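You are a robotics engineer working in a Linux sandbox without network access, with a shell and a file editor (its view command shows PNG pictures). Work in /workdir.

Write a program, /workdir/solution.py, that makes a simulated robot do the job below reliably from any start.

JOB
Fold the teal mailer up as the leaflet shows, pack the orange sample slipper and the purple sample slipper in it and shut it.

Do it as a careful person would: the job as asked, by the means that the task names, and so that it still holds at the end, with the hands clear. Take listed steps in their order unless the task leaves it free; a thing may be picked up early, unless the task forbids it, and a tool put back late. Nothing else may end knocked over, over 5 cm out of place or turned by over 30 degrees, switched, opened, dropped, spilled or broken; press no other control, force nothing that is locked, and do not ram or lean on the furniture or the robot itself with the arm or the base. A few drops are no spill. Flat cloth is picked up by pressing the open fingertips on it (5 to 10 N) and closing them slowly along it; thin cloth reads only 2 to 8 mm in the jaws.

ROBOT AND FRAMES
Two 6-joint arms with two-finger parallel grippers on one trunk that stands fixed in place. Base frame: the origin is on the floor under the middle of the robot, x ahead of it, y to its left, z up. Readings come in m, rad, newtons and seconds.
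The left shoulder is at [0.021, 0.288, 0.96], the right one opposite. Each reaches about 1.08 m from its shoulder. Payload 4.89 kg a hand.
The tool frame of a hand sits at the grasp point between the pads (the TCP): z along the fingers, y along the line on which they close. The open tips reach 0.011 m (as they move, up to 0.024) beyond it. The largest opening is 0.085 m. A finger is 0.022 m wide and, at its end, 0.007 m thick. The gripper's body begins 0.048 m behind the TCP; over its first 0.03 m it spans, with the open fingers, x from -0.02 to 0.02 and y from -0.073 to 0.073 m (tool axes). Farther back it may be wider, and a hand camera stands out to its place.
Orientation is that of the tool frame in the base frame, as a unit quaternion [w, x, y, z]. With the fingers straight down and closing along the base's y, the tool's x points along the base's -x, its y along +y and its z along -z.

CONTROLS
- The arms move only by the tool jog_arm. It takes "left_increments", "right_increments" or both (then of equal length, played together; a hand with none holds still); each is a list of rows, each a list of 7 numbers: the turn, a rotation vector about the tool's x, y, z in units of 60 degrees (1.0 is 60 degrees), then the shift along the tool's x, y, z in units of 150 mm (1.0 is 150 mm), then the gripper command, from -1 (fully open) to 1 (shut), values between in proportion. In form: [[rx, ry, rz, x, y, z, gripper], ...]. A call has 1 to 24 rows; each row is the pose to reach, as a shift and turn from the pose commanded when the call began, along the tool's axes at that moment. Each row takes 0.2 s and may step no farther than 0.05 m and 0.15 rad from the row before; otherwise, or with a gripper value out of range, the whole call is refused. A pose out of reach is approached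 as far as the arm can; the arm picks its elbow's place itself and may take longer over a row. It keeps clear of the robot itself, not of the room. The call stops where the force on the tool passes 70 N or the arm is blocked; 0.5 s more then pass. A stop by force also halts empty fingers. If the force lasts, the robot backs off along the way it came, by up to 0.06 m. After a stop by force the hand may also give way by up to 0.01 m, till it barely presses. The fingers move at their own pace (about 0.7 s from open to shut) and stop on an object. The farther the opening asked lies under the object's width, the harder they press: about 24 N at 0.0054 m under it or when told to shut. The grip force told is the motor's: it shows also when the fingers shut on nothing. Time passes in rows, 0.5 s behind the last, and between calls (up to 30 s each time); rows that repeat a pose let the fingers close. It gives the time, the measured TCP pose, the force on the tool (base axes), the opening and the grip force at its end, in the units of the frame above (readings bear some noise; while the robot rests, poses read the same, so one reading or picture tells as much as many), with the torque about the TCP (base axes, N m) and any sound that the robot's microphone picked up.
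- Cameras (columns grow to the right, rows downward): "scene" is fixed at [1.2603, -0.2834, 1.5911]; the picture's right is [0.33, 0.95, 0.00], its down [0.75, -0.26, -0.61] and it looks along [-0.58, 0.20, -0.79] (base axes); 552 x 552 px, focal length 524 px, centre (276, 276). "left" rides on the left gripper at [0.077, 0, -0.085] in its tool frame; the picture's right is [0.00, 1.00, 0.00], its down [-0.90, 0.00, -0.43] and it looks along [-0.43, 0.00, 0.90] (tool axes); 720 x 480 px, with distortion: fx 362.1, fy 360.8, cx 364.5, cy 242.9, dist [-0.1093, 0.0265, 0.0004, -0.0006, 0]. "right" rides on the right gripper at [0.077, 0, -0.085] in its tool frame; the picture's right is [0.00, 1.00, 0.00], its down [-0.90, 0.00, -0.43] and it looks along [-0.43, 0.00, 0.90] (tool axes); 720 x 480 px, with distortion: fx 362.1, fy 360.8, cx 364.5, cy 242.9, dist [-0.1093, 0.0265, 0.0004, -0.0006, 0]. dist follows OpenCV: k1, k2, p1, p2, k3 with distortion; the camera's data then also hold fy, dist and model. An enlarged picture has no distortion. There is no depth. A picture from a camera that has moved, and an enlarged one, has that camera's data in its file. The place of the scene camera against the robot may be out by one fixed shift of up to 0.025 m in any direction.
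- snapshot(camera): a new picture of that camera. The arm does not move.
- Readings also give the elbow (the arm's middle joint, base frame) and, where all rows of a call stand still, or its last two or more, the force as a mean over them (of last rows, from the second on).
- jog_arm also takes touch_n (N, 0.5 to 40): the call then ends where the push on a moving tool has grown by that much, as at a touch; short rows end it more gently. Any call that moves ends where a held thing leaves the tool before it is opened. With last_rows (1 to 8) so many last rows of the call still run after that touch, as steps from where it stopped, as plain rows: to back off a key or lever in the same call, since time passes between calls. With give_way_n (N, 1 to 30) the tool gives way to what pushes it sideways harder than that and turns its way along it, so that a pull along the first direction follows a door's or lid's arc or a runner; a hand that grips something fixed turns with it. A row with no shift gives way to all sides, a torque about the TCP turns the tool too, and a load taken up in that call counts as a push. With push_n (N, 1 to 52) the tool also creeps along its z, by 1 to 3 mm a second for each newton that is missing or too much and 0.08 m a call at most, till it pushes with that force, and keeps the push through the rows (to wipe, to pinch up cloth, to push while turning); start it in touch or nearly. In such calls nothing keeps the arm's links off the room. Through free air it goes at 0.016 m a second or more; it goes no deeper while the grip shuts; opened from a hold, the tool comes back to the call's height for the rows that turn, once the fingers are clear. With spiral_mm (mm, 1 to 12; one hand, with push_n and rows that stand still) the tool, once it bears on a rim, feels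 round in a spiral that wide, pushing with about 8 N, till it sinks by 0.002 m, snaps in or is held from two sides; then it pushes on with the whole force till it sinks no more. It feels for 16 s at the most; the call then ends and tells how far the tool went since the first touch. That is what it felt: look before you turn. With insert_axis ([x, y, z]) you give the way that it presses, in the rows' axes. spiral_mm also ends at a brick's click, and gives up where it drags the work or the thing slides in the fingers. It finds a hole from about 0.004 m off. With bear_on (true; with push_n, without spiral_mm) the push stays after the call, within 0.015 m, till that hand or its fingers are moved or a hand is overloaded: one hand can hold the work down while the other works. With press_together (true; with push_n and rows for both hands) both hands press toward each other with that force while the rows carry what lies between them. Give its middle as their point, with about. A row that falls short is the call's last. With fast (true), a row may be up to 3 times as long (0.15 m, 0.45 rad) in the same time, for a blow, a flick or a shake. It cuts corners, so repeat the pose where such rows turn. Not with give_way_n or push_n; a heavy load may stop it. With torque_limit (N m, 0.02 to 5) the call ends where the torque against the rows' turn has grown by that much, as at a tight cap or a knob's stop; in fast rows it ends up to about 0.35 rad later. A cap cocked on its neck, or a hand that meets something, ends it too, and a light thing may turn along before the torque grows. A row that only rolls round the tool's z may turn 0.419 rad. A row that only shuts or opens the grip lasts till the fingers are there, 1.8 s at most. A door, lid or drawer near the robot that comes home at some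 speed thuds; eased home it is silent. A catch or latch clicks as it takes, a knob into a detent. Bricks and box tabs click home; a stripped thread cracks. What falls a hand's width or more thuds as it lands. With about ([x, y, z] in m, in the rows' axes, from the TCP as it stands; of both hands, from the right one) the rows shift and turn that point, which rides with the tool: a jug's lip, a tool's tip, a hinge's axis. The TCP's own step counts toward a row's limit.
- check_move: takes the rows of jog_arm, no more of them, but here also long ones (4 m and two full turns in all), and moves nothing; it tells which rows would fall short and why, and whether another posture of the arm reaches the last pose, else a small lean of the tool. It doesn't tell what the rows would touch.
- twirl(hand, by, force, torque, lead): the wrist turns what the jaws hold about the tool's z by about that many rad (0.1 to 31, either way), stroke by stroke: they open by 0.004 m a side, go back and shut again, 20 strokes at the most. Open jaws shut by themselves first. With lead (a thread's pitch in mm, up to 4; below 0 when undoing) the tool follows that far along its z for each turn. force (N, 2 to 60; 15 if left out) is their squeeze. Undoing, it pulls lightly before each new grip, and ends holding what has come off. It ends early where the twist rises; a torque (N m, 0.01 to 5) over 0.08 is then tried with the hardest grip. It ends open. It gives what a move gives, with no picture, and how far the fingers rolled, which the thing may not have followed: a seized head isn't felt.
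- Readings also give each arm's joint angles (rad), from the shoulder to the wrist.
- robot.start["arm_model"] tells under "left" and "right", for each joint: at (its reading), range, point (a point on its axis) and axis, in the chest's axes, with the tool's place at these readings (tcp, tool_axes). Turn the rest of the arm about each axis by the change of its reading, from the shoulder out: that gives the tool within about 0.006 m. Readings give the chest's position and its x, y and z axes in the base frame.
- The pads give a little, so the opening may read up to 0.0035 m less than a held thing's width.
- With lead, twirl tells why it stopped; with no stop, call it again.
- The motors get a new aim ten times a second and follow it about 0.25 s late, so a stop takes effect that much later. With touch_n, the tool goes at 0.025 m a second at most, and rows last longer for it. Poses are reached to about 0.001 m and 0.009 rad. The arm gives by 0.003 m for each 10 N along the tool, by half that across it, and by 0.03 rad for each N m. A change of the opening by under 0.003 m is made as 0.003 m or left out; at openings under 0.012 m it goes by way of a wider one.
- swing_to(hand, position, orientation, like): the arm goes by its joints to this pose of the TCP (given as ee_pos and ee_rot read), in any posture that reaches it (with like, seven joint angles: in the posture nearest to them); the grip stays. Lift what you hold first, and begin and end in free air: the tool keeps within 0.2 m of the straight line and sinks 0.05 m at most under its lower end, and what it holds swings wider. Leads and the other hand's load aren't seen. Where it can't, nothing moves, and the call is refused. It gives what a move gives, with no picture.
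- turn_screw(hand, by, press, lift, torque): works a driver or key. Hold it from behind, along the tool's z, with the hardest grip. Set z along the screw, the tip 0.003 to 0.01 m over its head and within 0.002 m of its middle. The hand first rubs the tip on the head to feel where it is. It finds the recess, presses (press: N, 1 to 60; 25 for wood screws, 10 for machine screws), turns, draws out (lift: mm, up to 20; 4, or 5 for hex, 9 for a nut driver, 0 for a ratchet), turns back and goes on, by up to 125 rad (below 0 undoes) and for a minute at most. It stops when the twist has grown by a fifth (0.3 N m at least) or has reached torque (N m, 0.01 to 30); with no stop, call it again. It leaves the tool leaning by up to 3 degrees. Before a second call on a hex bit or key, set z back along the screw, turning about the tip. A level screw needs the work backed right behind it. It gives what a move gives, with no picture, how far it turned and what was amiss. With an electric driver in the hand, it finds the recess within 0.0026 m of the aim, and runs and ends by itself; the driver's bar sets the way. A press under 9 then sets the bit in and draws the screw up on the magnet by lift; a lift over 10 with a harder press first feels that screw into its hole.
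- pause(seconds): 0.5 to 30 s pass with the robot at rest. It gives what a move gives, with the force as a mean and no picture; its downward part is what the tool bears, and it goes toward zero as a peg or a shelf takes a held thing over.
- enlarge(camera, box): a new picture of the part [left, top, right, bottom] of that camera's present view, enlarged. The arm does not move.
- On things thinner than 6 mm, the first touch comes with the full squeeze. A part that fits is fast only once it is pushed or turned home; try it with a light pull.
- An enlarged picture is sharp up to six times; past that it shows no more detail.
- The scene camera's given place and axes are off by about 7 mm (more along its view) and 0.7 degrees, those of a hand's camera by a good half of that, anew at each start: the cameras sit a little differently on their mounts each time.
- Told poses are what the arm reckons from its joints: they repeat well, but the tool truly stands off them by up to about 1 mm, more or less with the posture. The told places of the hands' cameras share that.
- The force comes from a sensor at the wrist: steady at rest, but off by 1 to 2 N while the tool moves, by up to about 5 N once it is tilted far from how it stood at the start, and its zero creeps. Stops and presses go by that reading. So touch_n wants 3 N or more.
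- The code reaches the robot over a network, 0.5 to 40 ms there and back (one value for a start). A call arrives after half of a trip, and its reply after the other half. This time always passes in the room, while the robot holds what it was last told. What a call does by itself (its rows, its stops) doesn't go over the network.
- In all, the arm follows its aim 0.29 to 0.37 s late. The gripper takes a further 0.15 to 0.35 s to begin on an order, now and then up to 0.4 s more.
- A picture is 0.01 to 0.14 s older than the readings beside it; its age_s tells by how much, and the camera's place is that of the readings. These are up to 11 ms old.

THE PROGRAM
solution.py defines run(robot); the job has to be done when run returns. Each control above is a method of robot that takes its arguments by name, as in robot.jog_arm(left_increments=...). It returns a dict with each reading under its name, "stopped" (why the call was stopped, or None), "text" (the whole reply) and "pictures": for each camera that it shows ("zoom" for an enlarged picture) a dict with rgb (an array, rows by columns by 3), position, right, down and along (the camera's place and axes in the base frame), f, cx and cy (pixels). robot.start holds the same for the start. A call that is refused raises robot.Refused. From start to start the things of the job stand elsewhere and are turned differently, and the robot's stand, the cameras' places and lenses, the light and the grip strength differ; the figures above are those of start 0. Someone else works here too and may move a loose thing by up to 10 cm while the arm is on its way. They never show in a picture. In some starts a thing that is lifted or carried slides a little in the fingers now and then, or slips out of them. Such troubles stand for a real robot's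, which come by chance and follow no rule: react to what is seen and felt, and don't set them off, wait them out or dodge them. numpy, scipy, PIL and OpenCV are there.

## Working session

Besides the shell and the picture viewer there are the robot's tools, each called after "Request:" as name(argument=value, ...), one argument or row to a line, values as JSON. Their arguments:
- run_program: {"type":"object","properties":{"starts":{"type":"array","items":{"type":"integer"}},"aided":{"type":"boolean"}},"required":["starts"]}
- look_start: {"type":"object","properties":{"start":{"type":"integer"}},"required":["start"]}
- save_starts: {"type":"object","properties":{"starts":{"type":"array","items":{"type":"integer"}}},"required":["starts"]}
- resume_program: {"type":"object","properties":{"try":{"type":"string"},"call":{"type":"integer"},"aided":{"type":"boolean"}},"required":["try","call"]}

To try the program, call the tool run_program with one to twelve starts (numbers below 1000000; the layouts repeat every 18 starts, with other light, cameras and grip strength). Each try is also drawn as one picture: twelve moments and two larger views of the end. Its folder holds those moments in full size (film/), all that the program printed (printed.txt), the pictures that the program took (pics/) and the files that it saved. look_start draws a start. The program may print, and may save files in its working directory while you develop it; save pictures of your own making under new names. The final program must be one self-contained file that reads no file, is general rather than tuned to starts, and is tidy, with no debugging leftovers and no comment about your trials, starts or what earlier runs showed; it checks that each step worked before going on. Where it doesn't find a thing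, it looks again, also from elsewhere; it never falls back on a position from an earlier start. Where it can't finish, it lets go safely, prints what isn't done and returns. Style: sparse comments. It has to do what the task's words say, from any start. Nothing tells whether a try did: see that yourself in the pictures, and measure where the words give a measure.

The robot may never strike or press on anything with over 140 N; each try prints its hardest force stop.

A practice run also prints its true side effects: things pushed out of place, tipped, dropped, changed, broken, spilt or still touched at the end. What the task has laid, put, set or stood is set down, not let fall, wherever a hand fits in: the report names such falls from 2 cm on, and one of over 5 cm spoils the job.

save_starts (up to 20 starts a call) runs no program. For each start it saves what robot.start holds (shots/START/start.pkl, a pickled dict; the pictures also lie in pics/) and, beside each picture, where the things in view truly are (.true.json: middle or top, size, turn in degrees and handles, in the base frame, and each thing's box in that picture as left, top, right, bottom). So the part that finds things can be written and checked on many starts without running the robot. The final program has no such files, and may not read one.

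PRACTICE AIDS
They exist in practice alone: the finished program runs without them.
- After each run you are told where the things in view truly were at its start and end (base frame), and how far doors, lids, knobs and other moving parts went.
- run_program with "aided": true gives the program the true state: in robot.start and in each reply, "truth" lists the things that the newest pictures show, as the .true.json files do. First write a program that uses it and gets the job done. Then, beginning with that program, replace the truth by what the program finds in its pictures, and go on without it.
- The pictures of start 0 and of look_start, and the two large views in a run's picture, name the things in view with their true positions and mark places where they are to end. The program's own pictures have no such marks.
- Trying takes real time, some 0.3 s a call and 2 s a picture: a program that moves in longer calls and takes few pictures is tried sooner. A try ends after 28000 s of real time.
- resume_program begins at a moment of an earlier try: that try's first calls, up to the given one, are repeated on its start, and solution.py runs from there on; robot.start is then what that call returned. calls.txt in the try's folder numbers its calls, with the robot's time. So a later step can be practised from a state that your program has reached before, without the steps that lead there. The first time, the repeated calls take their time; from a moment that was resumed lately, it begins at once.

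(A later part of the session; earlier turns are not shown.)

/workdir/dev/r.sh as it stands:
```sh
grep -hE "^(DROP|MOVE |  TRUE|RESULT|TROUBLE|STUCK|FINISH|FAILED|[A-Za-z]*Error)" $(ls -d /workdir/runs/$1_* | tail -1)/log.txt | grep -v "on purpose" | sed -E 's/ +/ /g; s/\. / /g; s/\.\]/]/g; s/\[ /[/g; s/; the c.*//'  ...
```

Request:
resume_program(
  try="056_start41",
  call=320,
  aided=true,
)

```text
start 41: the program ran to its end; ended at 708 s after 106 calls; force stops 2, the hardest at 70 N; side effects: gift sample orange was dropped, not set down; orange sample slipper was let fall 7 cm into its place; picture: runs/059_start41/film.png
truly, at the start (base frame, m): teal mailer middle [0.745, 0.02, 0.741], turned -24.0 degrees; orange sample slipper middle [0.413, 0.004, 0.761], turned -38.0 degrees; teal mailer inside top [0.747, 0.023, 0.743], turned -24.0 degrees; purple sample slipper middle [1.035, 0.071, 0.761], turned -174.0 degrees; mailer leaflet middle [0.748, 0.515, 0.873], turned 0.0 degrees; teal mailer front wall middle [0.705, -0.072, 0.741], turned to 0.0 degrees (shut 90.0, open 0.0); teal mailer left lid wing middle [0.721, 0.249, 0.741], turned to 0.0 degrees (shut 90.0, open 0.0); teal mailer left front ear middle [0.588, -0.02, 0.741], turned to -0.0 degrees (shut 90.0, open 0.0); teal mailer left back ear middle [0.667, 0.161, 0.741], turned to 0.0 degrees (shut 90.0, open 0.0); teal mailer right front ear middle [0.823, -0.122, 0.741], turned to -0.0 degrees (shut 90.0, open 0.0); teal mailer left inner wall middle [0.557, 0.102, 0.741], turned to 0.0 degrees (shut 90.0, open 0.0); teal mailer left wall top middle [0.59, 0.088, 0.741], turned to 0.0 degrees (shut 90.0, open 0.0); teal mailer left outer wall middle [0.623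, 0.073, 0.741], turned to 0.0 degrees (shut 90.0, open 0.0); teal mailer lid middle [0.824, 0.202, 0.741], turned to -0.0 degrees (shut 90.0, open 0.0); teal mailer tuck flap middle [0.862, 0.289, 0.741], turned to -0.0 degrees (shut 90.0, open 0.0); teal mailer right outer wall middle [0.867, -0.034, 0.741], turned to 0.0 degrees (shut 90.0, open 0.0)
truly, at the end (base frame, m): teal mailer middle [0.517, -0.04, 0.741], turned -92.0 degrees; orange sample slipper middle [0.519, -0.047, 0.764], turned 178.0 degrees; teal mailer inside top [0.521, -0.04, 0.743], turned -92.0 degrees; purple sample slipper middle [1.035, 0.071, 0.761], turned -174.0 degrees; teal mailer tuck flap middle [0.582, -0.042, 0.967], turned to 1.1 degrees (shut 90.0, open 0.0); teal mailer right lid wing middle [0.579, -0.156, 0.874], turned to 1.2 degrees (shut 90.0, open 0.0); teal mailer left lid wing middle [0.588, 0.072, 0.874], turned to 0.2 degrees (shut 90.0, open 0.0); teal mailer right wall top middle [0.513, -0.137, 0.807], turned to 87.1 degrees (shut 90.0, open 0.0); teal mailer lid middle [0.584, -0.042, 0.872], turned to 0.5 degrees (shut 90.0, open 0.0); teal mailer left wall top middle [0.521, 0.058, 0.807], turned to 84.7 degrees (shut 90.0, open 0.0); teal mailer right outer wall middle [0.513, -0.141, 0.774], turned to 89.6 degrees (shut 90.0, open 0.0); teal mailer right inner wall middle [0.513, -0.133, 0.775], turned to 92.2 degrees (shut 90.0, open 0.0); teal mailer left outer wall middle [0.521, 0.061, 0.774], turned to 89.6 degrees (shut 90.0, open 0.0); teal mailer left inner wall middle [0.521, 0.054, 0.775], turned to 94.6 degrees (shut 90.0, open 0.0); teal mailer right back ear middle [0.55, -0.139, 0.773], turned to 89.6 degrees (shut 90.0, open 0.0); teal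 mailer front wall middle [0.449, -0.037, 0.774], turned to 89.5 degrees (shut 90.0, open 0.0)
truly, parts that move: teal mailer front wall turns from 90 (shut) to 0 (open) degrees: 0 at the start, 0 to 162.2 on the way, 89.5 at the end; teal mailer left lid wing turns from 90 (shut) to 0 (open) degrees: 0 at the start, 0 to 0.2 on the way, 0.2 at the end; teal mailer left front ear turns from 90 (shut) to 0 (open) degrees: -0 at the start, -78.9 to 169.3 on the way, 89.6 at the end; teal mailer left back ear turns from 90 (shut) to 0 (open) degrees: 0 at the start, -68.6 to 164.4 on the way, 89.6 at the end; teal mailer right front ear turns from 90 (shut) to 0 (open) degrees: -0 at the start, -78.9 to 171.6 on the way, 89.6 at the end; teal mailer left inner wall turns from 90 (shut) to 0 (open) degrees: 0 at the start, 0 to 111.5 on the way, 94.6 at the end; teal mailer left wall top turns from 90 (shut) to 0 (open) degrees: 0 at the start, 0 to 99.2 on the way, 84.7 at the end; teal mailer left outer wall turns from 90 (shut) to 0 (open) degrees: 0 at the start, 0 to 90.3 on the way, 89.6 at the end
pack: dropped on purpose
pack: a move was stopped (stopped in row 2 (left hand): the held thing left the tool; the commanded pose is now the measured one)
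pack: a move was stopped (stopped in row 2 (left hand): the held thing left the tool; the commanded pose is now the measured one)
pack: a move was stopped (stopped in row 5 (left hand): the force on the tool passed its limit at 70 N (the readings are from after the stop); the commanded pose is now the measured one)
pack: a move was stopped (stopped in row 2 (left hand): the held thing left the tool; the commanded pose is now the measured one)
out: a move was stopped (stopped in row 2 (left hand): the held thing left the tool; the commanded pose is now the measured one)
out: a move was stopped (stopped in row 5 (left hand): the force on the tool passed its limit at 70 N (the readings are from after the stop); the commanded pose is now the measured one)
```

```bash
cd /workdir; ls -d runs/059*; bash dev/r.sh 059
```

```text
runs/059_start41
MOVE orange left [31 0 20.1 8 -20 270 64 ] to [-16 32] 6
DROP orange at [-16 32] 0.0
 TRUE2 [-3 13 25] -3 tilt 0 seen [-3 13 24] [-3 0 0] box [505 3]
MOVE orange left [31 0 20.1 -11 -20 270 58 ] to [-16 32] 1
TROUBLE pack Trouble('a move was stopped (stopped in row 2 (left hand): the held thing left the tool
 TRUE4 [3 11 25] -2 tilt 0 seen [2 10 24] [-2 0 0] box [507 -2]
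MOVE orange left [31 0 20.1 -11 -20 270 58 ] to [-16 32] 1
TROUBLE pack Trouble('a move was stopped (stopped in row 2 (left hand): the held thing left the tool
 TRUE6 [8 10 25] -2 tilt 0 seen [8 10 24] [-2 0 0] box [508 -7]
MOVE orange left [31 0 20.1 -11 -20 270 58 ] to [-16 32] 1
TROUBLE pack Trouble('a move was stopped (stopped in row 5 (left hand): the force on the tool passed its limit at 70 N (the readings are fro
 TRUE8 [5 8 25] -2 tilt 0 seen [4 8 24] [-2 0 0] box [510 -14]
MOVE orange left [31 0 20.1 -11 -20 270 58 ] to [-16 32] 1
TROUBLE pack Trouble('a move was stopped (stopped in row 2 (left hand): the held thing left the tool
 TRUE10 [11 7 25] -2 tilt 0 seen [11 7 24] [-2 0 0] box [512 -19]
RESULT True 4 True
MOVE orange left [31 0 17.8 -11 -5 270 58 ] to [-10.6 184.1] 1
TROUBLE out Trouble('a move was stopped (stopped in row 2 (left hand): the held thing left the tool
 TRUE12 [7 3 25] 0 tilt 0 seen [8 3 24] [0 0 0] box [516 -34]
MOVE orange left [31 0 18.6 -11 -10 270 58 ] to [-31.8 179.2] 1
TROUBLE out Trouble('a move was stopped (stopped in row 5 (left hand): the force on the tool passed its limit at 70 N (the readings are from
 TRUE14 [8 2 25] 0 tilt 0 seen [9 2 24] [0 0 0] box [517 -39]
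STUCK
```

```bash
cd /workdir && ls && wc -l src/*.py dev/solution_058.py
```

```text
data
dev
pics
runs
shots
solution.py
src
start0
   294 src/a_geometry.py
   238 src/b_motion.py
   182 src/c_paths.py
   151 src/d_views.py
   278 src/e_fit.py
   189 src/f_sight.py
   290 src/g_steps.py
   128 src/h_plan.py
   193 src/i_pack.py
   140 src/j_job.py
  2027 dev/solution_058.py
  4110 total
```

```bash
cd /workdir && cat src/i_pack.py
```

```text
from h_plan import *


SLOTS = ((16, 32), (12, -29))
FOOTBED = grid(np.linspace(-55, 55, 5), (-13, 13), [15]).reshape(-1, 3)
HEIGHTS = ((20, 42), (62,))
STRAYS = (np.eye(4), placed(10, 12, 0, 5), placed(0, -12, 0, -5))
GATES = [[(0, -130)], [(195, -26)], [(-195, -26)]] + [
    [(sx * 195, -26), (sx * x, 5), (sx * x, 135)] for x in (240, 270) for sx in (1, -1)]


def squeezed(grip):
    """A grip with the opening that holds the soft slipper firmly but does not squash it out of the fingers."""
    return moved(grip, width=37 if grip[6] > 80 else 32)


def released(grip):
    return moved(grip, width=grip[..., 6] - 12)


def far_off(h):
    return pose([200, -SIGN[h] * 800, 1400], 180)


class Packing(Planning):
    """Moves the slippers."""

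    def __init__(self, robot):
        super().__init__(robot)
        self.dead_ends, self.dropped, self.retaken = [], set(), []

    def grip_ease(self, h, name, place, grips):
        poses = carried(place, grips)
        near = np.vstack([poses, backed(poses, 45), moved(poses, UP * 20)])
        room = self.clearance(h, near[:2 * len(poses)], far_off(OTHER[h]), skip=(name, "base"), blunt=True)
        return np.r_[room, self.ease(h, near, SLIPPERS) + 6].reshape(5, -1).min(0)

    def ways_out(self, place, height):
        """Ways from a place to where a slipper hangs free at this height. Only the mailer's walls need more."""
        box, level = self.world.box, self.world.table
        x, y, z = (np.linalg.inv(box) @ place)[:3, 3]

        def at(xy, rise):
            return placed(*apply(box, [*xy, 0])[:2], level + rise, yaw_of(place))

        if not self.world.over_base(place[:3, 3], 10 if is_level(place) else 80):
            return [[at((x, y), max(height, z + 18))]]
        high = max(85, z + 18)
        over = [frame(UP * (high - z)) @ place, at((x, -26), high)]
        return [over + [at(gate[0], high)] + [at(xy, height) for xy in gate] for gate in GATES]

    def way_to_bring(self, name, h, grip, start, goal, height):
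        """The hand's way with a slipper, low and over the table, and apart from that its way into the mailer."""
        world, arm, alone = self.world, self.arms[h], {"other": far_off(OTHER[h]), "skip": (name,)}
        least = min(45, *world.support([start[:3, 3], goal[:3, 3]]) - 5)

        def poses(places):
            return np.array([carried(T, grip) for T in places])

        def free(places):
            middles = np.array([T[:3, 3] for T in places])
            return (world.support(middles).min() > least and arm.solve(poses(places))[0].min() > 0
                    and self.clearance(h, poses(places), **alone)[1:].min(initial=0) > -3
                    and self.slack(h, poses(places), 10, **alone) >= 0)

        if all(is_level(T) and world.over_base(T[:3, 3]) for T in (start, goal)):
            places = [frame(UP * 18) @ T for T in (start, goal)]
            if free(places):
                return poses(places), poses(places[1:])
        outs, backs = (list(filter(free, self.ways_out(T, height))) for T in (start, goal))
        for bulge, pace, out, back in itertools.product(BULGES[:13], (1.5, 0.6), outs, backs):
            if len(out) > 1 and len(back) > 1 and not bulge.any():
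                out, back = out[:2], back[:2]
            places = between(out[-1], back[-1], 12, 160 * bulge, pace)
            if np.abs(np.diff(arm.solve(poses(places))[1])).max() > 180:
                places = between(out[-1], back[-1], 12, 160 * bulge, pace, True)
            if free(places):
                return poses(out[:-1] + places), poses(back[::-1])
        return None

    @contextlib.contextmanager
    def loaded(self, h, grip):
        (tcp, R), arm = tcp_of(grip), self.arms[h]
        arm.load = np.c_[(FOOTBED - tcp) @ R, np.full(len(FOOTBED), 15)]
        yield
        arm.load = arm.load[:0]

    def best_move(self, name, start, goals, heights):
        """The hand, grip, goal and way with which a slipper is best taken from its start to one of these goals."""
        (grips, costs), options = slipper_grips(self.world.over_base(start[:3, 3])), []
        for h in HANDS:
            taking = np.minimum(self.grip_ease(h, name, start, grips), 10)
            for goal, turned in itertools.product(goals, (False, True)):
                k = np.flatnonzero((taking > 1) & ((grips[:, 5] > 135) == turned))
                if len(k):
                    ease = np.minimum(taking[k], self.grip_ease(h, name, goal, released(grips[k])))
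                    score = np.where(ease > 1, 30 + ease - costs[k], 0)
                    options.append((score.max(), h, grips[k[score.argmax()]], goal))
        options.sort(key=lambda option: -option[0])
        for height, (score, h, grip, goal) in itertools.product(heights, options):
            with self.loaded(h, squeezed(grip)):
                legs = score > 0 and self.way_to_bring(name, h, squeezed(grip), start, goal, height)
            if legs:
                return h, grip, goal, legs
        return None

    def take(self, name, h, grip):
        """Grips a slipper, after a close look at it, and lifts it a little."""
        start = self.world.slippers[name]
        self.travel(h, backed(carried(start, grip), 50), (name,))
        found = self.find_slipper(name, self.views(start[None, :3, 3]))
        if found is not None:
            self.world.slippers[name] = found
        if found is None or apart(found, start) > 40:
            raise Trouble("the slipper has been moved")
        grip = carried(found, grip)
        self.go(h, backed(grip, 50), backed(grip, 12), step=12)
        self.go(h, grip, step=6, touch_n=12)
        self.shift(h, width=squeezed(grip)[6], rest=4, loose=True)
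        if not self.holding(h):
            raise Trouble("the slipper is not in the fingers")
        self.shift(h, UP * 18, step=12)

    def set_down(self, h, level):
        """Lowers the hand until the slipper bears on something. If that is a wall's top, it tries further in."""
        for _ in range(4):
            self.shift(h, UP * (level - self.aim[h][2]), step=5, touch_n=4)
            inwards = (self.world.box[:3, 3] - self.aim[h][:3]) * [1, 1, 0]
            if self.aim[h][2] < level + 18 or length(inwards) > 150:
                return
            self.go(h, moved(self.aim[h], UP * 12), moved(self.aim[h], UP * 12 + unit(inwards) * 7), step=10)
        self.shift(h, UP * (level - self.aim[h][2]), step=5, touch_n=15)

    def move_slipper(self, name, h, grip, goal, legs):
        self.give_room(h, np.vstack([backed(legs[0][0], 60), *legs]))
        self.take(name, h, grip)
        del self.world.slippers[name]
        self.dropped.add(name)
        try:
            self.go(h, legs[0], step=25, degrees=6, rest=1)
            if len(legs[1]) > 1:
                self.confirm()
                self.go(h, legs[1])
        finally:
            if self.holding(h):
                self.set_down(h, goal[2, 3] + grip[2])
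                self.dropped.remove(name)
        self.world.slippers[name] = goal
        self.shift(h, width=self.width(h) + 10, rest=3, loose=True)
        self.shift(h, UP * 6, released(grip)[6], rest=2, loose=True)
        self.go(h, backed(self.aim[h], 45), step=20, loose=True)

    def move_aside(self, name, balls, heights, onwards=()):
        """A move to the nearest free place; with goals given, to one from which the slipper can go on to them."""
        start = self.world.slippers[name]
        places = sorted(self.free_places(name, balls), key=lambda T: length((T - start)[:3, 3]))
        places = [T for T in places if min(length((T[:3, 3] - arm.base)[:2]) for arm in self.arms.values()) < 800]
        for place, yaw in itertools.product(places[:40:3] + places[40::7][:40], (0, 180)):
            goal = place @ placed(0, 0, 0, yaw)
            move = all(apart(goal, T) > 40 for T in self.dead_ends) and self.best_move(name, start, [goal], heights)
            if move and (not onwards or all(self.best_move(name, goal @ off, onwards, heights) for off in STRAYS)):
                return move
        return None

    def set_aside(self, name, balls):
        move = self.move_aside(name, balls, HEIGHTS[0]) or self.move_aside(name, balls, HEIGHTS[1])
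        if not move:
            raise Trouble(f"the {name} slipper cannot be set aside")
        self.move_slipper(name, *move)

    def stowed(self, name):
        """A slipper that fell into the mailer or lies in the lid's way is laid anew, as far as that can be done."""
        well_laid = self.world.clear_of_lid(name) and name not in self.dropped
        return self.world.packed(name) and (well_laid or self.retaken.count(name) >= 4)

    def pack(self, name):
        """Takes a slipper to its place in the mailer, or else to where it can be gripped anew."""
        world, start = self.world, self.world.slippers[name]
        taken = [world.in_box(other)[:, 1].mean() for other in SLIPPERS if other != name and world.packed(other)]
        slots = [SLOTS[int(taken[0] > 0)]] if taken else SLOTS[:1 + world.packed(name)]
        goals = [world.box @ placed(-x * cos(yaw), y, CARD + 0.5, yaw) for x, y in slots for yaw in (0, 180)]
        card = apply(world.box, card_outline(world.folds))
        if world.packed(name):
            goals = [min(goals, key=lambda T: apart(T, start))]
            self.retaken.append(name)
        for heights in HEIGHTS:
            move = self.best_move(name, start, goals, heights)
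            if not move:
                self.dead_ends.append(start)
                move = self.move_aside(name, np.c_[card, np.full(len(card), 45)], heights, goals)
            if move:
                return self.move_slipper(name, *move)
        raise Trouble(f"the {name} slipper cannot be reached")
```

```bash
cd /workdir && cat src/a_geometry.py src/b_motion.py
```

```text
"""Folds the teal mailer, packs both slippers in it and shuts it. Lengths are in mm, angles in degrees."""
import contextlib
import copy
import functools
import itertools
import re

import cv2
import numpy as np
from scipy.spatial.distance import cdist
from scipy.spatial.transform import Rotation

UP = np.array([0.0, 0.0, 1.0])
HANDS = ("left", "right")
OTHER = {"left": "right", "right": "left"}
SIGN = {"left": -1, "right": 1}
SLIPPERS = ("orange", "purple")


class Trouble(Exception):
    """A step did not go as it should."""


def sin(a):
    return np.sin(np.radians(a))


def cos(a):
    return np.cos(np.radians(a))


def bearing(v):
    return np.degrees(np.arctan2(v[1], v[0]))


def wrap(a, period=360):
    return (a + period / 2) % period - period / 2


def length(v):
    return np.linalg.norm(v, axis=-1)


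def unit(v):
    return v / np.maximum(length(v), 1e-9)[..., None]


def heading(a):
    return np.array([cos(a), sin(a), 0.0])


def turn(axis, a):
    return Rotation.from_rotvec(np.radians(a) * np.asarray(axis, float)).as_matrix()


def frame(origin, axes=np.eye(3)):
    T = np.eye(4)
    T[:3, :3], T[:3, 3] = axes, origin
    return T


def apply(T, points):
    return np.asarray(points, float) @ T[:3, :3].T + T[:3, 3]


def placed(x, y, z, yaw):
    return frame([x, y, z], turn(UP, yaw))


def yaw_of(T):
    return bearing(T[:, 0])


def is_level(T):
    return T[2, 2] > 0.9999


def apart(A, B):
    """How far two frames differ, with each degree of yaw counted as 2 mm."""
    return length((A - B)[:3, 3]) + 2 * abs(wrap(yaw_of(A) - yaw_of(B)))


def grid(*axes):
    return np.stack(np.meshgrid(*axes, indexing="ij"), -1)


# The mailer's own frame: x along its long side, y towards the lid, z up from the table.
CARD = 3.0
HALF_X, HALF_Y = 100.5, 67.6
WALL, EAR_X, WING_X, TUCK_Y = 64.7, 97.3, 89.5, 264.0
LID_Y = HALF_Y + WALL
SIDE, STRIP, INNER = 65.1, 6.9, 62.2


def blank():
    """Each panel of the flat blank: its parent, a point on its crease, the way it extends, its outline."""
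    def band(x, y0, y1):
        return [(-x, y0), (x, y0), (x, y1), (-x, y1)]

    corner = [(61.3 + 22 * cos(a), 300 + 22 * sin(a)) for a in (0, 30, 60, 90)]
    tuck = [(83.3, TUCK_Y)] + corner
    panels = {
        "base": (None, None, None, band(HALF_X, -HALF_Y, HALF_Y)),
        "front": ("base", (0, -HALF_Y), 270, band(EAR_X, -LID_Y, -HALF_Y)),
        "back": ("base", (0, HALF_Y), 90, band(EAR_X, HALF_Y, LID_Y)),
        "lid": ("back", (0, LID_Y), 90, band(WING_X, LID_Y, TUCK_Y)),
        "tuck": ("lid", (0, TUCK_Y), 90, tuck + [(-x, y) for x, y in tuck[::-1]]),
    }
    ear = [(EAR_X, 70.5), (157, 70.5), (160.5, 74), (160.5, 114.5), (134, 128), (EAR_X, 130.5)]
    wing = [(WING_X, 135.5), (100, 137.5), (112, 146), (122, 156), (133, 171), (144, 191), (144, 237.5),
            (WING_X, 256.5)]
    a, b, c = HALF_X + SIDE, HALF_X + SIDE + STRIP, HALF_X + SIDE + STRIP + INNER
    for sx, s in ((1, "right"), (-1, "left")):
        for name, parent, crease, outline in (
                ("front ear", "front", EAR_X, [(x, -y) for x, y in ear]),
                ("back ear", "back", EAR_X, ear),
                ("wing", "lid", WING_X, wing),
                ("wall", "base", HALF_X, [(HALF_X, -69), (a, -69), (a, 69), (HALF_X, 69)]),
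                ("strip", s + " wall", a, [(a, -64.7), (b, -64.7), (b, 64.7), (a, 64.7)]),
                ("inner", s + " strip", b, [(b, -64.5), (c, -61.5), (c, 61.5), (b, 64.5)])):
            panels[f"{s} {name}"] = (parent, (sx * crease, 0), 90 - 90 * sx, [(sx * x, y) for x, y in outline])
    for name, (parent, crease, out, outline) in panels.items():
        outline = np.array(outline, float)
        if cv2.contourArea(outline.astype(np.float32), True) < 0:
            outline = outline[::-1]
        panels[name] = (parent, crease, out, outline)
    return panels


PANELS = blank()


def panel_frames(folds):
    """Where each panel of the flat blank goes when the creases stand at these angles."""
    frames = {}
    for name, (parent, crease, out, _) in PANELS.items():
        if parent is None:
            frames[name] = np.eye(4)
            continue
        R, pivot = turn(heading(out - 90), folds.get(name, 0)), np.r_[crease, CARD / 2]
        frames[name] = frames[parent] @ frame(pivot - R @ pivot, R)
    return frames


def outside(outline, xy):
    """How far points lie outside a convex, anticlockwise outline."""
    edge = np.roll(outline, -1, 0) - outline
    normal = unit(np.c_[edge[:, 1], -edge[:, 0]])
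    return (xy @ normal.T - (normal * outline).sum(1)).max(-1)


def card_distance(points, frames, skip=()):
    nearest = np.full(points.shape[:-1], np.inf)
    for name, T in frames.items():
        if name not in skip:
            p = (points - T[:3, 3]) @ T[:3, :3]
            along, across = outside(PANELS[name][3], p[..., :2]), np.abs(p[..., 2] - CARD / 2) - CARD / 2
            nearest = np.minimum(nearest, np.hypot(np.maximum(along, 0), np.maximum(across, 0)))
    return nearest


def card_outline(folds):
    """Points along the edges of all panels."""
    edges = {name: np.linspace(outline, np.roll(outline, 1, 0), 2, endpoint=False).reshape(-1, 2)
             for name, (*_, outline) in PANELS.items()}
    return np.vstack([apply(T, np.c_[edges[name], np.zeros(len(edges[name]))])
                      for name, T in panel_frames(folds).items()])


# A hand's pose is six numbers and the opening: the fingertips' middle, the lean of the hand's
# body from upright along x and y, and the bearing of its camera side.
def pose(tip, camera, lean=0, towards=0, width=0):
    return np.r_[tip, lean * cos(towards), lean * sin(towards), camera, width]


def moved(p, shift=(0, 0, 0), width=None):
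    p = np.array(p, float)
    p[..., :3] += shift
    if width is not None:
        p[..., 6] = width
    return p


def carried(T, p):
    """The same poses with the frame T applied to them."""
    p = np.array(p, float)
    p[..., :3] = apply(T, p[..., :3])
    if not is_level(T):
        return pose_from_axes(p[..., :3], T[:3, :3] @ tool_axes(p), p[..., 6])
    p[..., 3:5] = p[..., 3:5] @ T[:2, :2].T
    p[..., 5] += yaw_of(T)
    return p


def tool_axes(p):
    p = np.asarray(p, float)
    c, s, o = cos(p[..., 5]), sin(p[..., 5]), np.zeros(p.shape[:-1])
    upright = np.stack([np.stack([c, s, o], -1), np.stack([s, -c, o], -1), np.stack([o, o, o - 1], -1)], -1)
    lean = np.radians(np.stack([-p[..., 4], p[..., 3], o], -1))
    return Rotation.from_rotvec(lean.reshape(-1, 3)).as_matrix().reshape(upright.shape) @ upright


def backed(p, distance):
    return moved(p, -distance * tool_axes(p)[..., 2])


def pose_from_axes(tip, R, width):
    up, p = -R[..., 2], np.zeros((*tip.shape[:-1], 7))
    p[..., :3], p[..., 6] = tip, width
    p[..., 3:5] = unit(up[..., :2]) * np.degrees(np.arctan2(length(up[..., :2]), up[..., 2]))[..., None]
    p[..., 5] = -bearing((tool_axes(p) * R[..., :1]).sum(-2).T)
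    return p


def finger_length(width):
    """How far the fingertips reach beyond the TCP; they swing forward as they close."""
    return np.sqrt(57.5 ** 2 - (width / 2 - 5.7) ** 2) - 33


def tcp_of(p):
    R = tool_axes(p)
    return p[..., :3] - R[..., 2] * finger_length(p[..., 6])[..., None], R


def resample(path, step=8.0, degrees=4.0):
    path = np.asarray(path, float)
    out = [path[:1]]
    for a, b in zip(path[:-1], path[1:]):
        n = int(np.ceil(max(length(b[:3] - a[:3]) / step, length(b[3:6] - a[3:6]) / degrees, 1)))
        out.append(a + (b - a) * (np.arange(1, n + 1) / n)[:, None])
    return np.concatenate(out)


def hand_spheres(width):
    """Balls that cover a hand, in its tool frame: x, y, z, radius."""
    y, z, shut = width / 2, finger_length(width), 1 - width / 85
    knuckle = np.array([0, 62 - 7 * shut, -87 + 24 * shut, 10])
    elbow = np.array([0, y + 24, z - 51, 10])
    half = [elbow, knuckle, (elbow + knuckle) / 2, (0, 40, -80, 12)]
    for x in (-1, 1):
        half += [(7 * x, y + 3, z - 4, 4.3), (6 * x, y + 3.5, z - 11, 5.3), (4 * x, y + 6, z - 21, 8),
                 (4 * x, y + 6, z - 32, 8), (11 * x, y + 7, z - 44, 9), (11 * x, (y + 20) / 2, z / 2 - 61, 9)]
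    half = np.array(half, float)
    body = [(0, 0, -96, 34), (0, 0, -122, 42), (0, 0, -150, 43), (0, 0, -178, 43), (0, 0, -208, 43),
            (0, 0, -242, 46), (0, 0, -270, 46), (80, 0, -100, 25), (52, 0, -112, 14), (-43, 0, -91, 19),
            (-43, 0, -112, 19)]
    return np.concatenate([half, half * [1, -1, 1, 1], body])


class Arm:
    """Closed-form kinematics of one arm, elbow up."""

    def __init__(self, model, chest):
        p = np.array(model["point"]) * 1000
        across = np.array(model["axis"][1])
        self.base = chest + p[0]
        self.shoulder_side, self.elbow_side, self.wrist_side = (p[[1, 3, 5]] - p[0]) @ across
        flat = p - np.outer((p - p[0]) @ across, across)
        self.upper, self.fore = length(flat[3] - flat[1]), length(flat[4] - flat[3])
        self.link = np.array(model["axis"][5]) @ (p[6] - p[5]) * np.sign(model["axis"][0][2]) * -1
        self.hand = (np.array(model["tcp"]) * 1000 - p[5]) @ np.array(model["tool_axes"][2])
        self.load = np.zeros((0, 4))

    def solve(self, p):
        """The reach to spare, the wrist's roll and the balls that cover arm and hand at these poses."""
        p = np.atleast_2d(p)
        tcp, R = tcp_of(p)
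        wrist = tcp - self.hand * R[..., 2]
        d = wrist - self.base
        a = np.arctan2(d[:, 1], d[:, 0]) - np.arcsin(np.clip(self.wrist_side / length(d[:, :2]), -1, 1))
        ahead, across = np.c_[np.cos(a), np.sin(a), 0 * a], np.c_[-np.sin(a), np.cos(a), 0 * a]
        link = unit(np.cross(R[..., 2], across))
        corner = wrist - self.link * link
        f, h = ((corner - self.base) * ahead).sum(1), corner[:, 2] - self.base[2]
        span = np.hypot(f, h)
        rise = np.arctan2(h, f) + np.arccos(np.clip(
            (self.upper ** 2 + span ** 2 - self.fore ** 2) / (2 * self.upper * span), -1, 1))
        elbow = self.base + self.upper * (ahead * np.cos(rise)[:, None] + UP * np.sin(rise)[:, None])
        roll = np.degrees(np.arctan2((link * R[..., 1]).sum(1), -(link * R[..., 0]).sum(1)))
        shoulder, inner = across * self.shoulder_side, across * self.elbow_side
        end = corner - across * (self.wrist_side - self.elbow_side)
        links = [(self.base + shoulder * 1.1, elbow + shoulder * 1.1, 6, 62), (elbow + inner, end, 8, 52),
                 (end - shoulder * 0.1, corner, 3, 47), (corner - 15 * link, wrist, 3, 47),
                 (self.base + shoulder * 1.2, elbow + shoulder * 1.2, 2, 68)]
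        balls = [np.c_[u + (v - u) * t, np.full(len(p), r)] for u, v, n, r in links for t in np.linspace(0, 1, n)]
        widths, index = np.unique(np.round(p[:, 6] / 3) * 3, return_inverse=True)
        hand = np.array([np.vstack([hand_spheres(min(w, 85)), self.load]) for w in widths])[index]
        hand[..., :3] = tcp[:, None] + hand[..., :3] @ R.transpose(0, 2, 1)
        beside = hand[..., :3] - (self.base + shoulder * 1.1)[:, None]
        along = unit(elbow - self.base)[:, None]
        beside -= along * (beside * along).sum(-1, keepdims=True).clip(0, self.upper)
        spare = np.minimum.reduce([self.upper + self.fore - span, span - 165, length(d[:, :2]) - 228,
                                   (length(beside) - hand[..., 3]).min(1) - 104])
        return spare, roll, np.concatenate([hand, np.stack(balls, 1)], 1)
from a_geometry import *


SLIPPER_HALF = np.array([69.5, 27.5])
SOLE = np.array([(k * x, k * y * side, z) for side in (-1, 1) for k, z in ((0.96, 1), (1, 14)) for x, y in (
    (-69, 5), (-65, 14), (-55, 21), (-40, 23), (28, 27), (50, 24), (60, 19), (66, 12), (69, 3))])
STRAP = np.array([(x, half * cos(a), 14 + rise * sin(a)) for x, half, rise in ((-8, 24, 0), (8, 26, 27), (54, 22, 10))
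                  for a in range(0, 181, 20)])
LEAFLET_WIDTH, LEAFLET_HEIGHT, LEAFLET_SLOPE = 420.0, 265.0, 62.0
TABLE_WIDTH = 770.0


def slipper_gap(T, points):
    p = np.abs((points - T[:3, 3]) @ T[:3, :3] - [0, 0, 21]) - [*SLIPPER_HALF - 12, 9]
    return length(p.clip(0)) - 12


def gap_between(balls, others):
    balls, others = balls.reshape(-1, 4), others.reshape(-1, 4)
    return (cdist(balls[:, :3], others[:, :3]) - others[:, 3] - balls[:, 3:]).min()


class World:
    """What is known of the table and the things on it. The leaflet's frame lies under its front edge."""

    def __init__(self):
        self.box, self.folds = np.eye(4), dict.fromkeys(PANELS, 0.0)
        self.leaflet, self.corner, self.slippers = None, None, {}

    @property
    def table(self):
        return self.box[2, 3]

    def over_base(self, point, margin=0):
        return bool(outside(PANELS["base"][3], apply(np.linalg.inv(self.box), point)[:2]) < margin)

    def in_box(self, name):
        return apply(np.linalg.inv(self.box) @ self.slippers[name], np.vstack([SOLE, STRAP]))

    def packed(self, name):
        return (np.abs(self.in_box(name)) < [HALF_X + 3, HALF_Y + 12, WALL + 10]).all()

    def clear_of_lid(self, name):
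        points = self.in_box(name)
        return np.abs(points[:, 0]).max() < WING_X + 4 and points[:, 1].min() > 4 - HALF_Y and points[:, 2].max() < WALL

    def move_box(self, box):
        for name in filter(self.packed, self.slippers):
            self.slippers[name] = box @ np.linalg.inv(self.box) @ self.slippers[name]
        self.box = box

    def room_distance(self, points):
        p = apply(np.linalg.inv(self.leaflet), points)
        face = p[..., 2] * cos(LEAFLET_SLOPE) - p[..., 1] * sin(LEAFLET_SLOPE)
        leaflet = np.hypot(np.maximum(np.maximum(face, p[..., 2] - LEAFLET_HEIGHT), -p[..., 1]).clip(0),
                           (np.abs(p[..., 0]) - LEAFLET_WIDTH / 2).clip(0))
        wall = TABLE_WIDTH + 20 - apply(np.linalg.inv(self.corner), points)[..., 1]
        beam = np.hypot((points[..., 0] - 180).clip(0), (points[..., 2] - 810).clip(0))
        post = length(points[..., :2] - [20, 0]) - 35
        return np.minimum.reduce([leaflet, wall, beam, post])

    def slipper_distance(self, points, skip=()):
        return np.minimum.reduce([np.full(points.shape[:-1], 1e3)] + [
            slipper_gap(T, points) for name, T in self.slippers.items() if name not in skip])

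    def things_distance(self, points, folds=None, skip=()):
        nearest = np.minimum(points[..., 2] - self.table, self.slipper_distance(points, skip))
        local = apply(np.linalg.inv(self.box), points)
        near = length(local - [0, 40, 0]) < 400
        if "box" not in skip:
            nearest[near] = np.minimum(nearest[near], card_distance(local[near], panel_frames(folds or self.folds), skip))
        return nearest

    def support(self, points):
        """How far points lie inside the table's free edges."""
        return apply(np.linalg.inv(self.corner), points)[..., :2].min(-1)


class Motion:
    """Moves the hands. Poses are given in the base frame."""

    def __init__(self, robot):
        self.robot, self.reading, self.world = robot, robot.start, World()
        chest = np.array(robot.start["chest position"]) * 1000
        self.arms = {h: Arm(robot.start["arm_model"][h], chest) for h in HANDS}
        self.aim = {h: self.measured(h) for h in HANDS}
        self.random, self.clicks = np.random.default_rng(0), 0

    def call(self, name, **arguments):
        reply = getattr(self.robot, name)(**arguments)
        self.clicks += reply["text"].partition("heard")[2].count("click")
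        if "left_ee_pos" in reply:
            self.reading = reply
        return reply

    def tool(self, h):
        w, x, y, z = self.reading[h + "_ee_rot"]
        return frame(np.array(self.reading[h + "_ee_pos"]) * 1000, Rotation.from_quat([x, y, z, w]).as_matrix())

    def width(self, h):
        return float(np.clip(self.reading[h + "_width"] * 1000, 0, 85))

    def holding(self, h):
        return self.width(h) > self.aim[h][6] + 0.8 and self.reading[h + "_grasp_force"] > 2.5

    def measured(self, h):
        T, width = self.tool(h), self.width(h)
        return pose_from_axes(T[:3, 3] + T[:3, 2] * finger_length(width), T[:3, :3], width)

    def force(self, h):
        return np.array(self.reading.get(h + "_mean force", self.reading[h + "_ft_force"]))

    def rows(self, paths, step, degrees):
        """Cuts the hands' paths, which have as many poses each, into rows of like timing."""
        full = {}
        for h, path in paths.items():
            full[h] = np.vstack([self.aim[h], path])
            full[h][:, 5] = np.unwrap(full[h][:, 5], period=360)
        counts = 1
        for path in full.values():
            shift, turned = np.diff(tcp_of(path)[0], axis=0), np.diff(path[:, 3:6], axis=0)
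            angle = length(turned[:, :2]) + np.abs(turned[:, 2])
            counts = np.maximum(counts, np.ceil(np.maximum(length(shift) / step, angle / degrees) - 1e-6))
        return {h: np.concatenate([a + (b - a) * (np.arange(1, n + 1) / n)[:, None]
                                   for a, b, n in zip(path[:-1], path[1:], counts)]) for h, path in full.items()}

    def play(self, paths, step=40, degrees=7.5, rest=0, loose=False, **options):
        """Runs the paths and tells whether a touch ended them. With loose, what slides out of the fingers may go."""
        rows = {h: np.vstack([r] + [r[-1]] * rest) for h, r in self.rows(paths, step, degrees).items()}
        count = len(rows[next(iter(rows))])
        for first in range(0, count, 24):
            increments = {}
            for h in rows:
                part = rows[h][first:first + 24]
                (tcp, R), (tcp0, R0) = tcp_of(part), tcp_of(self.aim[h])
                increments[h + "_increments"] = np.c_[
                    Rotation.from_matrix(R0.T @ R).as_rotvec() / (np.pi / 3), (tcp - tcp0) @ R0 / 150,
                    np.clip(1 - 2 * part[:, 6] / 85, -1, 1)].tolist()
            reply = self.call("jog_arm", **increments, **options)
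            self.aim.update({h: r[first:first + 24][-1] for h, r in rows.items()})
            why = reply["stopped"] or "out of reach" * ("out of reach" in reply["text"])
            if why:
                wanted = dict(self.aim)
                for h in HANDS:
                    self.adopt(h)
                if "as much as was asked" in why:
                    return True
                if "left the tool" not in why or not (loose or any(map(self.holding, rows))):
                    raise Trouble(f"a move was stopped ({why})")
                done = first + int(re.search(r"\d+", why)[0])
                remaining = {h: rows[h][min(done, count - 1):] if h in rows else wanted[h][None] for h in HANDS}
                return self.play(remaining, step, degrees, 0, loose and count > 1, **options)
        return False

    def adopt(self, h):
        """Takes the place where the hand stands for the one that it was sent to."""
        p, width = self.measured(h), self.aim[h][6]
        self.aim[h] = moved(p, tool_axes(p)[:, 2] * (finger_length(width) - finger_length(p[6])), width)

    def go(self, h, *path, **options):
        return self.play({h: np.vstack(path)}, **options)

    def shift(self, h, by=(0, 0, 0), width=None, **options):
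        return self.go(h, moved(self.aim[h], by, width), **options)

    def clearance(self, h, path, other=None, folds=None, skip=(), blunt=False):
        """For each pose: the least room left round the arm, in mm; negative if it cannot be taken."""
        spare, roll, balls = self.arms[h].solve(path)
        centres, radii = balls[..., :3], balls[..., 3]
        theirs = self.arms[OTHER[h]].solve(self.aim[OTHER[h]] if other is None else other)[2][0]
        arms = (cdist(centres.reshape(-1, 3), theirs[:, :3]) - theirs[:, 3]).min(1).reshape(radii.shape)
        room = self.world.room_distance(centres) - radii
        things = self.world.things_distance(centres, folds, skip) - radii
        if blunt:
            things[(radii < 8.5) & (centres[..., 2] < self.world.table + 30)] += 15
        return np.minimum.reduce([room.min(1) - 10, things.min(1), (arms - radii).min(1) - 10, spare,
                                  (171 - np.abs(roll)) * 3])

    def ease(self, h, path, skip=()):
        """Like clearance, but without regard to the mailer and the other arm."""
        spare, roll, balls = self.arms[h].solve(path)
        centres = balls[..., :3]
        room = np.minimum(self.world.room_distance(centres) - 15, self.world.slipper_distance(centres, skip))
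        return np.minimum.reduce([(room - balls[..., 3]).min(1), spare - 8, (166 - np.abs(roll)) * 3])

    def slack(self, h, way, margin, **options):
        """By how much a way keeps more than this margin of room round the arm. Less will do near its ends."""
        dense = resample(np.c_[way[:, :5], np.unwrap(way[:, 5], period=360), way[:, 6]], 12, 6)
        if np.abs(self.arms[h].solve(dense)[1]).max() > 174:
            return -np.inf
        gone, room = np.r_[0, np.cumsum(length(np.diff(dense[:, :6], axis=0)))], self.clearance(h, dense, **options)
        return (room - np.minimum(room[0] + 0.15 * gone - 3, room[-1] + 0.15 * (gone[-1] - gone) - 3).clip(None, margin)).min()

    def route(self, h, goal, skip=(), margin=22):
        """Finds a way through free air: back out, cross over at some height, and go in."""
        start = self.aim[h]
        if self.clearance(h, goal, skip=skip)[0] < -6:
            raise Trouble(f"the {h} hand has no room at its goal")

        def legs(p, height, along_tool, out):
            way = -tool_axes(p)[:, 2] if along_tool else UP
            rise = max(self.world.table + height - p[2], 0)
            first = moved(p, way * min(rise / way[2], out))
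            return [first, moved(first, UP * max(self.world.table + height - first[2], 0))]

        def candidates():
            for height in (0, 45, 100, 160, 230, 300):
                for a, b in ((0, 0), (1, 1), (0, 1), (1, 0))[:4 if height else 1]:
                    yield legs(start, height, a, 90), legs(goal, height, b, 90), None
            for _ in range(150):
                height, a, b = self.random.uniform(20, 330), *self.random.integers(0, 2, 2)
                first, last = (legs(p, height, k, self.random.uniform(20, 150)) for p, k in ((start, a), (goal, b)))
                for leg in (first, last):
                    leg[1] = moved(leg[1], np.r_[self.random.normal(0, 50, 2), 0])
                yield first, last, np.r_[self.random.normal(0, 80, 2), self.random.uniform(0, 60)]

        best, near = (-np.inf, None), wrap(goal[5] - start[5])
        for first, last, detour in candidates():
            for turned in (near, near - 360 * np.sign(near)):
                tail = np.vstack([last[::-1], goal])
                tail[:, 5] = start[5] + turned
                middle = (first[1] + tail[0]) / 2
                if detour is not None:
                    middle = moved(middle, detour) * [1, 1, 1, 0.3, 0.3, 1, 1]
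                way = resample(np.vstack([start, *first, middle, tail]), 1e9, 90)
                best = max(best, (self.slack(h, way, margin, skip=skip), way), key=lambda found: found[0])
            if best[0] >= 0:
                break
        if best[0] < -margin / 2:
            raise Trouble(f"no free way for the {h} hand")
        way = best[1]
        return way[np.r_[True, length(np.diff(way, axis=0)) > 1e-6]]

    def travel(self, h, goal, skip=()):
        self.go(h, self.route(h, goal, skip), rest=1)
        if length(tcp_of(self.measured(h))[0] - tcp_of(self.aim[h])[0]) > 3:
            self.adopt(h)
            self.go(h, goal, step=10, rest=1)
```

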